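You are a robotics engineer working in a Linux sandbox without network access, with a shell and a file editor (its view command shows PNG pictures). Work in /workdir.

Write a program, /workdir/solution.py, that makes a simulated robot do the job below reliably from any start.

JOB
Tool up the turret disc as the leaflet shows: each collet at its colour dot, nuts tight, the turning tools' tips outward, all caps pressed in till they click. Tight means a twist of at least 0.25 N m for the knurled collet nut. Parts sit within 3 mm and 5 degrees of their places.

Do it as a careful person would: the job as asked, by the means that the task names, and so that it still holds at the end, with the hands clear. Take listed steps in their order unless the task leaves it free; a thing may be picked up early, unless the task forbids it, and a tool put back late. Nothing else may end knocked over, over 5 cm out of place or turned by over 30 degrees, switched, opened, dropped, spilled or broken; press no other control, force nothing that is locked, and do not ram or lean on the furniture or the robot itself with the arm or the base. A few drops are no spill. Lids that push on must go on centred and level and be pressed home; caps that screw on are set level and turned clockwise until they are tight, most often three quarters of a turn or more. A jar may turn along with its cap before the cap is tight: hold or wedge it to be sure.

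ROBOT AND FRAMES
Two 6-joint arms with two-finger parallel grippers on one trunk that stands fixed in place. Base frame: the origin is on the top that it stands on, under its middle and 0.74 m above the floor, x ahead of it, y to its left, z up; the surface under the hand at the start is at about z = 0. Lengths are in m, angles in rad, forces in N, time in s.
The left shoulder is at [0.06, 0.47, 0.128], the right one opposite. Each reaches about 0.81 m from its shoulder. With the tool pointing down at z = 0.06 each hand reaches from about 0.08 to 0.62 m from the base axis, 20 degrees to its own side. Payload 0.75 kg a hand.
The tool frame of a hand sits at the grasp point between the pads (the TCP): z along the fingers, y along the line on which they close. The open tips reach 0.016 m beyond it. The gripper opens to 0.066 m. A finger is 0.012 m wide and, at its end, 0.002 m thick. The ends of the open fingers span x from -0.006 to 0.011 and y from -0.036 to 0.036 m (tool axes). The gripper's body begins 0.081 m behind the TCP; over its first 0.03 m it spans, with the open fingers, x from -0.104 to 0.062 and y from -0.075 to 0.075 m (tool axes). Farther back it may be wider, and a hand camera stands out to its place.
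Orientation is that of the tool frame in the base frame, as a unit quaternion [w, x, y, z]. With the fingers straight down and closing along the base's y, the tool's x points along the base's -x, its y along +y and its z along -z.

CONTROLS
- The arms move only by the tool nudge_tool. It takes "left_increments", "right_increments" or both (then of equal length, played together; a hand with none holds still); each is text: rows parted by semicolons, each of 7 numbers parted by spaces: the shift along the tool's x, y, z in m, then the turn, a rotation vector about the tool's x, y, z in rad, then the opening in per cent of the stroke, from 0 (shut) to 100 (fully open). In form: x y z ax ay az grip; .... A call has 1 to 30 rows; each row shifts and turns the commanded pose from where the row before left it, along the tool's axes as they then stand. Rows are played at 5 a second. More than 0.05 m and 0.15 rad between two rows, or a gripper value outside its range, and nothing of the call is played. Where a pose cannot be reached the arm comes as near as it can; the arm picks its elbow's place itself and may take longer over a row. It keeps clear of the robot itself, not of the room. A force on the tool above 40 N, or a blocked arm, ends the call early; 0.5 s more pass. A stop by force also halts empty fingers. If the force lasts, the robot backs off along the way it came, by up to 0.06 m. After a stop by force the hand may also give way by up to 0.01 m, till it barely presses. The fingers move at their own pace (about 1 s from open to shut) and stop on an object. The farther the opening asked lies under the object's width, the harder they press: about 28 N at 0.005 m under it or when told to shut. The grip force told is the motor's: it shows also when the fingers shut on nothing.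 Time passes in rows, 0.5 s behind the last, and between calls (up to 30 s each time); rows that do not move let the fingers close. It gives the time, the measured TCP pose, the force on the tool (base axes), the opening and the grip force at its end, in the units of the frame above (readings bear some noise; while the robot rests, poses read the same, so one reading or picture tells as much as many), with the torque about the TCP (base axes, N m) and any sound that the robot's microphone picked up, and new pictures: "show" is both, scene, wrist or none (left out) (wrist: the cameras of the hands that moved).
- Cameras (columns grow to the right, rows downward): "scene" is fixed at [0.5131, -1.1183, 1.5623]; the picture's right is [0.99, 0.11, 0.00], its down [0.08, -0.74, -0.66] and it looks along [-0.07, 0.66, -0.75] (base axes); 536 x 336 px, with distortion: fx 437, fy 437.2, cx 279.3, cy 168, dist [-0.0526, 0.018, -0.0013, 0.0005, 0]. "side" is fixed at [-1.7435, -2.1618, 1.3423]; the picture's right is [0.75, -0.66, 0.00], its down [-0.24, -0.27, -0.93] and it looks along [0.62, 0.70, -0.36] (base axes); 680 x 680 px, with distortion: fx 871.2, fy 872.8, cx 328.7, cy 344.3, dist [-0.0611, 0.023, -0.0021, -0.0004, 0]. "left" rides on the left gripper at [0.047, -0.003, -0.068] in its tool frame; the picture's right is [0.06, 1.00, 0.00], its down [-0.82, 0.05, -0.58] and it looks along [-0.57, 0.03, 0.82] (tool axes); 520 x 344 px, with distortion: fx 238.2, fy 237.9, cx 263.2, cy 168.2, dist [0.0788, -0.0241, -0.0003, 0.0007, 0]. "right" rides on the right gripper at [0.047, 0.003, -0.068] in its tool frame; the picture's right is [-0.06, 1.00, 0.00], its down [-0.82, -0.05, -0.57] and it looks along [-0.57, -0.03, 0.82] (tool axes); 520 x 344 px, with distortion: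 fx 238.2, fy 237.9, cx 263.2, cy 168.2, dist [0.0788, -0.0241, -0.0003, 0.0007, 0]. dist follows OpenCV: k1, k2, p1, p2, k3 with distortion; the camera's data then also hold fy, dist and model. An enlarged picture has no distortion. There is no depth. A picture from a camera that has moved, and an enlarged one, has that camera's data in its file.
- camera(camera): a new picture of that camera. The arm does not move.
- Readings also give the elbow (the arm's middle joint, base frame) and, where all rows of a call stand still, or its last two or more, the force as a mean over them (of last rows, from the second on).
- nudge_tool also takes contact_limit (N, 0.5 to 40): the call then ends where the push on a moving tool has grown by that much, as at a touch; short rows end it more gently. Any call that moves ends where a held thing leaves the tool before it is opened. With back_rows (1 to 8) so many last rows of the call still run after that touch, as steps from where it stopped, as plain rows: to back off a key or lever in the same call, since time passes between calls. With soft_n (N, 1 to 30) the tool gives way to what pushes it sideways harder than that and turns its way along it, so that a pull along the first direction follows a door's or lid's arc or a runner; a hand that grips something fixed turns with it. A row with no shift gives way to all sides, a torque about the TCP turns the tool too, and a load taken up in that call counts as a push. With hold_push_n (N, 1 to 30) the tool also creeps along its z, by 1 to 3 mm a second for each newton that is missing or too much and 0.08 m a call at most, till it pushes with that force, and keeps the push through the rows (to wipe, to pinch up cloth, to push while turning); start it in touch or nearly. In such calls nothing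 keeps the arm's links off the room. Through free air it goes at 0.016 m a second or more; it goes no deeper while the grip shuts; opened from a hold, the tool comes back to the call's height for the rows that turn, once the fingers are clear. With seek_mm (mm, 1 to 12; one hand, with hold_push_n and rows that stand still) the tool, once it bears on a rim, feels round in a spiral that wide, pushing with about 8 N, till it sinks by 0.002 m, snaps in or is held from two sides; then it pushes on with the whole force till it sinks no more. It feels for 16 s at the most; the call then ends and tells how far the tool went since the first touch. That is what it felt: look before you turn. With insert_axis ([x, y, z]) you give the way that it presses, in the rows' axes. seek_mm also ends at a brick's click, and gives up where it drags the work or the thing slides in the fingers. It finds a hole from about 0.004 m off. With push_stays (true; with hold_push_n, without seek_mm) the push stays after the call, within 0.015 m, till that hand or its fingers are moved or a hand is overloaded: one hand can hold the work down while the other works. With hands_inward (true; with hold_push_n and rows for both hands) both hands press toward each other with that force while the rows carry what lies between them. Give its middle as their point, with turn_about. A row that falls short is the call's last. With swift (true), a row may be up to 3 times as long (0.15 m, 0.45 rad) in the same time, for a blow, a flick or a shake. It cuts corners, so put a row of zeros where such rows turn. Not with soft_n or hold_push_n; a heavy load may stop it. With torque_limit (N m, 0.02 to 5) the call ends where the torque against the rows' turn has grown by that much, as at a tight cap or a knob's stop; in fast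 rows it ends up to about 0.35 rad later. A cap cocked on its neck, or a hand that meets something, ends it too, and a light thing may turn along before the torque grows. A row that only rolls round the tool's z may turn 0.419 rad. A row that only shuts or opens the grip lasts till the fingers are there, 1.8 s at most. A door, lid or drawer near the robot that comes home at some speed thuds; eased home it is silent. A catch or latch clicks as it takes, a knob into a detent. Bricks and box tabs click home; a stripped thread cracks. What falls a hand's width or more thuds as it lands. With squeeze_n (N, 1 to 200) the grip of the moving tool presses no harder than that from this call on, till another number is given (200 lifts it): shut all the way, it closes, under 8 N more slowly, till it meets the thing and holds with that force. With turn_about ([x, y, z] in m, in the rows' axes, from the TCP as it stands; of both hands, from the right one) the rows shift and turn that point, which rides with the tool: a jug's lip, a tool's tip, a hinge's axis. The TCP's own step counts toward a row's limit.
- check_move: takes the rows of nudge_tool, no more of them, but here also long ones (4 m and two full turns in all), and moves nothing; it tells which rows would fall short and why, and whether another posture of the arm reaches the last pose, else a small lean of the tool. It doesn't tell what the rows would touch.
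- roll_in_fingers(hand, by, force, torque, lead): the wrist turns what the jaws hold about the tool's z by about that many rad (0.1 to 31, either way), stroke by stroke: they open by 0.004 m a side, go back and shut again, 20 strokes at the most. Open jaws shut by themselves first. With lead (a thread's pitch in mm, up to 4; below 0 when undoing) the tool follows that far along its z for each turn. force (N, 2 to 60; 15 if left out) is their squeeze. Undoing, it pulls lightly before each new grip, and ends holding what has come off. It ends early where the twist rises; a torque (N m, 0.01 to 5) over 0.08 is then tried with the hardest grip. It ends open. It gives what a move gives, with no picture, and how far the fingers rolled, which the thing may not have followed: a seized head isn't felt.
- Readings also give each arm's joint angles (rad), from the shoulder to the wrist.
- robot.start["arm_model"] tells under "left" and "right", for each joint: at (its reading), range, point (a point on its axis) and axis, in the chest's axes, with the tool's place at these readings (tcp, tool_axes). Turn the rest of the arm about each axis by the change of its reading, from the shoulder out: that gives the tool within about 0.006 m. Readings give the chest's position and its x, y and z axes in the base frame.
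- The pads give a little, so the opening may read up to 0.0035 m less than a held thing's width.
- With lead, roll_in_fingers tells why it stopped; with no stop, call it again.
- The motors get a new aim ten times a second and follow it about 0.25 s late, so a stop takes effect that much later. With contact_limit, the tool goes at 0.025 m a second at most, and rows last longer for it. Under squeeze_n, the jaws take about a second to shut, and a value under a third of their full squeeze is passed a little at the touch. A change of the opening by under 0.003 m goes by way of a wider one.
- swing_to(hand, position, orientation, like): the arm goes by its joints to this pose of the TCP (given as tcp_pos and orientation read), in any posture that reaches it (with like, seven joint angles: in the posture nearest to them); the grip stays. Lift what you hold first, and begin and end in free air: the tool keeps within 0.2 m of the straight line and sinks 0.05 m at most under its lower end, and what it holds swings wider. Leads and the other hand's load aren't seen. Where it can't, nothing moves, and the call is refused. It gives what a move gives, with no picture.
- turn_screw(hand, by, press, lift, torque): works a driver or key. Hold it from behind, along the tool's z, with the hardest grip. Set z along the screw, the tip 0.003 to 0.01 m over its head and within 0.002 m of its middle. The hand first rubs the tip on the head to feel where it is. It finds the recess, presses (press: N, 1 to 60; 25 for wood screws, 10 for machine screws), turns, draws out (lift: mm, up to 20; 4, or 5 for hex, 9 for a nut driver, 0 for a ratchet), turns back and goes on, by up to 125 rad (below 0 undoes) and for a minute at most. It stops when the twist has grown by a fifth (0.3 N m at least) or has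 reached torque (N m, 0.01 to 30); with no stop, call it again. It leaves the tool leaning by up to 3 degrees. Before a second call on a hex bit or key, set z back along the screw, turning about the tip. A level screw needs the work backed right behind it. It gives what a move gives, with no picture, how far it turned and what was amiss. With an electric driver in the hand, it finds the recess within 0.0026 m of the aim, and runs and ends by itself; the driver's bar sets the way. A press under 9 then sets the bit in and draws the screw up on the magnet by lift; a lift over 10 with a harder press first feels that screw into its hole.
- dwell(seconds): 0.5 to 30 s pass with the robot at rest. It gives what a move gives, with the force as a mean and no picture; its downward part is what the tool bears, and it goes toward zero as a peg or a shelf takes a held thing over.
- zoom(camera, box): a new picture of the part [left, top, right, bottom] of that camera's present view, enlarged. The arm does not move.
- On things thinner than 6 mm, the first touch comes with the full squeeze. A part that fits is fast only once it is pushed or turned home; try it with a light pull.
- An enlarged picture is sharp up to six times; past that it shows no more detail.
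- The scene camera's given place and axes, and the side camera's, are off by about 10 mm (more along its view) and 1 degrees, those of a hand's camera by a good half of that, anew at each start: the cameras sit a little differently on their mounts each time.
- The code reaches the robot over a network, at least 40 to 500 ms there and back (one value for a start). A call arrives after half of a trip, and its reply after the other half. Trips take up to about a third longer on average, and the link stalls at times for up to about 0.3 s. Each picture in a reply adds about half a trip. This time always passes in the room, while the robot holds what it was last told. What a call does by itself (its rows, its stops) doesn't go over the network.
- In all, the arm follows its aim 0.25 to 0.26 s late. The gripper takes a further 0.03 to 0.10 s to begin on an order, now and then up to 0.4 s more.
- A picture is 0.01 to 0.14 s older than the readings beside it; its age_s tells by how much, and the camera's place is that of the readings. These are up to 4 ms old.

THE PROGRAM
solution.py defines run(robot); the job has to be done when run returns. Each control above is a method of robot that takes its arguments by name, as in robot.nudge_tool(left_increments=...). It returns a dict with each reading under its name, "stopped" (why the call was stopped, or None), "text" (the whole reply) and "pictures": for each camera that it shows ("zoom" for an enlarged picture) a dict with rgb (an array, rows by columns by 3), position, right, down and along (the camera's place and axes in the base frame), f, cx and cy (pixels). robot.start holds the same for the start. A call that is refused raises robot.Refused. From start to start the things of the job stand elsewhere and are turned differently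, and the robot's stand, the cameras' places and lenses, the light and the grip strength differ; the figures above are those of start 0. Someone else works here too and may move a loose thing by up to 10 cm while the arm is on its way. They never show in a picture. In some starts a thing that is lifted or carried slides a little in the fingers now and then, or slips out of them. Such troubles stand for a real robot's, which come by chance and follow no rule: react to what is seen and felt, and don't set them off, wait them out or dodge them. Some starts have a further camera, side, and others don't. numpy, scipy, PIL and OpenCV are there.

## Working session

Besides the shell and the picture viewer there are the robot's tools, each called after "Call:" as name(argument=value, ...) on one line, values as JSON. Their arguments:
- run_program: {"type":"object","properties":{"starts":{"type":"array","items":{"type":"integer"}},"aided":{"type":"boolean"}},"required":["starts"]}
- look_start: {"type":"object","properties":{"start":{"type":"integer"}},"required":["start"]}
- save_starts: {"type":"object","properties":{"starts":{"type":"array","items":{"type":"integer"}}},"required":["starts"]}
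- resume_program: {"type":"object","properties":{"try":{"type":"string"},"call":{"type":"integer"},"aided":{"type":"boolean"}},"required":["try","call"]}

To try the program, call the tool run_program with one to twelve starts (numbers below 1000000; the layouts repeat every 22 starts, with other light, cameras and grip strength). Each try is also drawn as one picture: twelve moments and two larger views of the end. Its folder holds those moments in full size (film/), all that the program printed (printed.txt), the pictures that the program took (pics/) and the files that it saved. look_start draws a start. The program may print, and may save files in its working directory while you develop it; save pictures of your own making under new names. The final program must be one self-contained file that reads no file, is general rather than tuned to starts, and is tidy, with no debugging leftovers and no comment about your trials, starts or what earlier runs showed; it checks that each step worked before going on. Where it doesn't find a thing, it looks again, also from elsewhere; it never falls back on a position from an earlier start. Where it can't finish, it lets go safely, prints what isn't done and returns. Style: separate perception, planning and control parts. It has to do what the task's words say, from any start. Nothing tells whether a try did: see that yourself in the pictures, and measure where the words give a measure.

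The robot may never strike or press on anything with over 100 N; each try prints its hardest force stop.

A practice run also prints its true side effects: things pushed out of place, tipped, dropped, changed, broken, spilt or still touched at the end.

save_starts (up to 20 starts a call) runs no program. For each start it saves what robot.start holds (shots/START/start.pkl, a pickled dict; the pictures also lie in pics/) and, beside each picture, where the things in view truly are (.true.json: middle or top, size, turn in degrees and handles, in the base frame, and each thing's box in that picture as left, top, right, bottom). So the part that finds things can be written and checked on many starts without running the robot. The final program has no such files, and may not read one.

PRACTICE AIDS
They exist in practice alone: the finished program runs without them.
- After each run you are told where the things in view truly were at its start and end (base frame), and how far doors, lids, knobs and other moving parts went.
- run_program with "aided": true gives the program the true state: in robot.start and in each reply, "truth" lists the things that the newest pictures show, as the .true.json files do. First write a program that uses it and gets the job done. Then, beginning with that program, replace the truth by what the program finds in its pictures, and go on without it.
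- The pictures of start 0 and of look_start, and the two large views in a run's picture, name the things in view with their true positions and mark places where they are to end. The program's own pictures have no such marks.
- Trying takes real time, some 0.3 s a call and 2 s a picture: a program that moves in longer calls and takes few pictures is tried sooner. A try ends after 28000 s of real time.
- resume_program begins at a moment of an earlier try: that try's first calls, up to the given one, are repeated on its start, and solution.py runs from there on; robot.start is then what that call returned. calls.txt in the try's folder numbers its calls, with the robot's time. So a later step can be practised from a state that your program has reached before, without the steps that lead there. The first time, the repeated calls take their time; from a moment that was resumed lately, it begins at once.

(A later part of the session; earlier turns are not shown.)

View /workdir/tmp/end_check4.png

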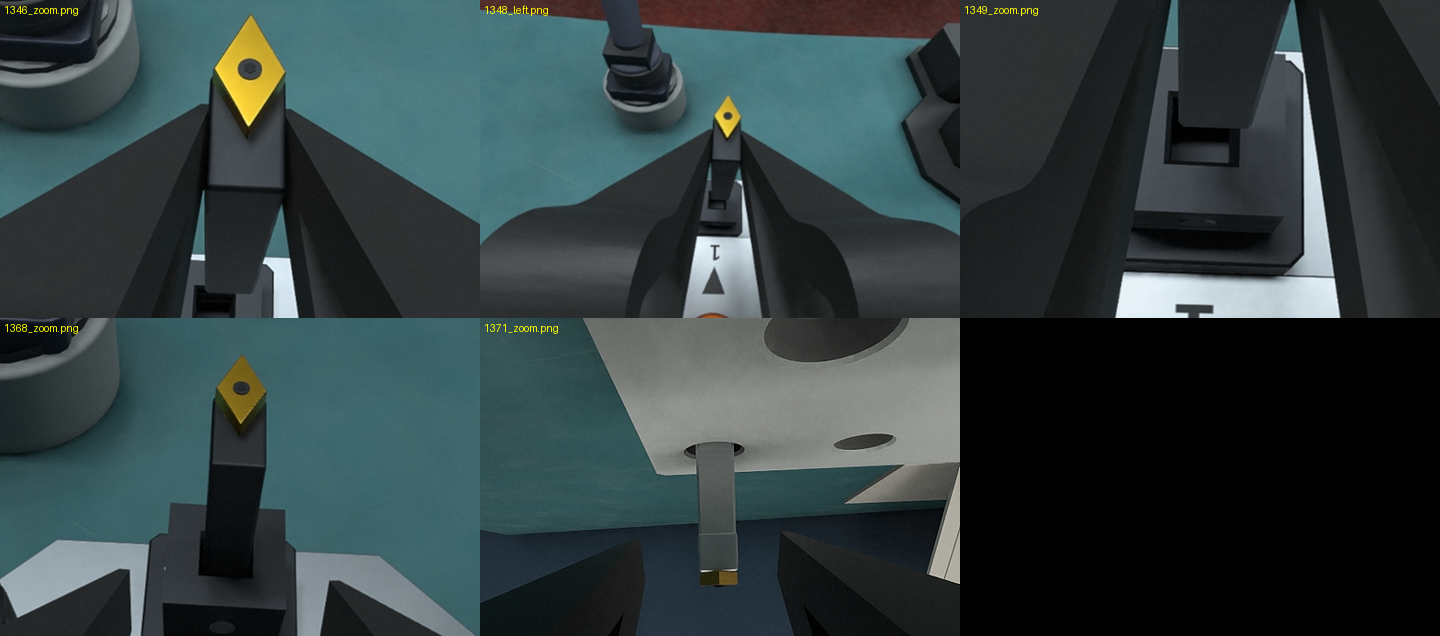

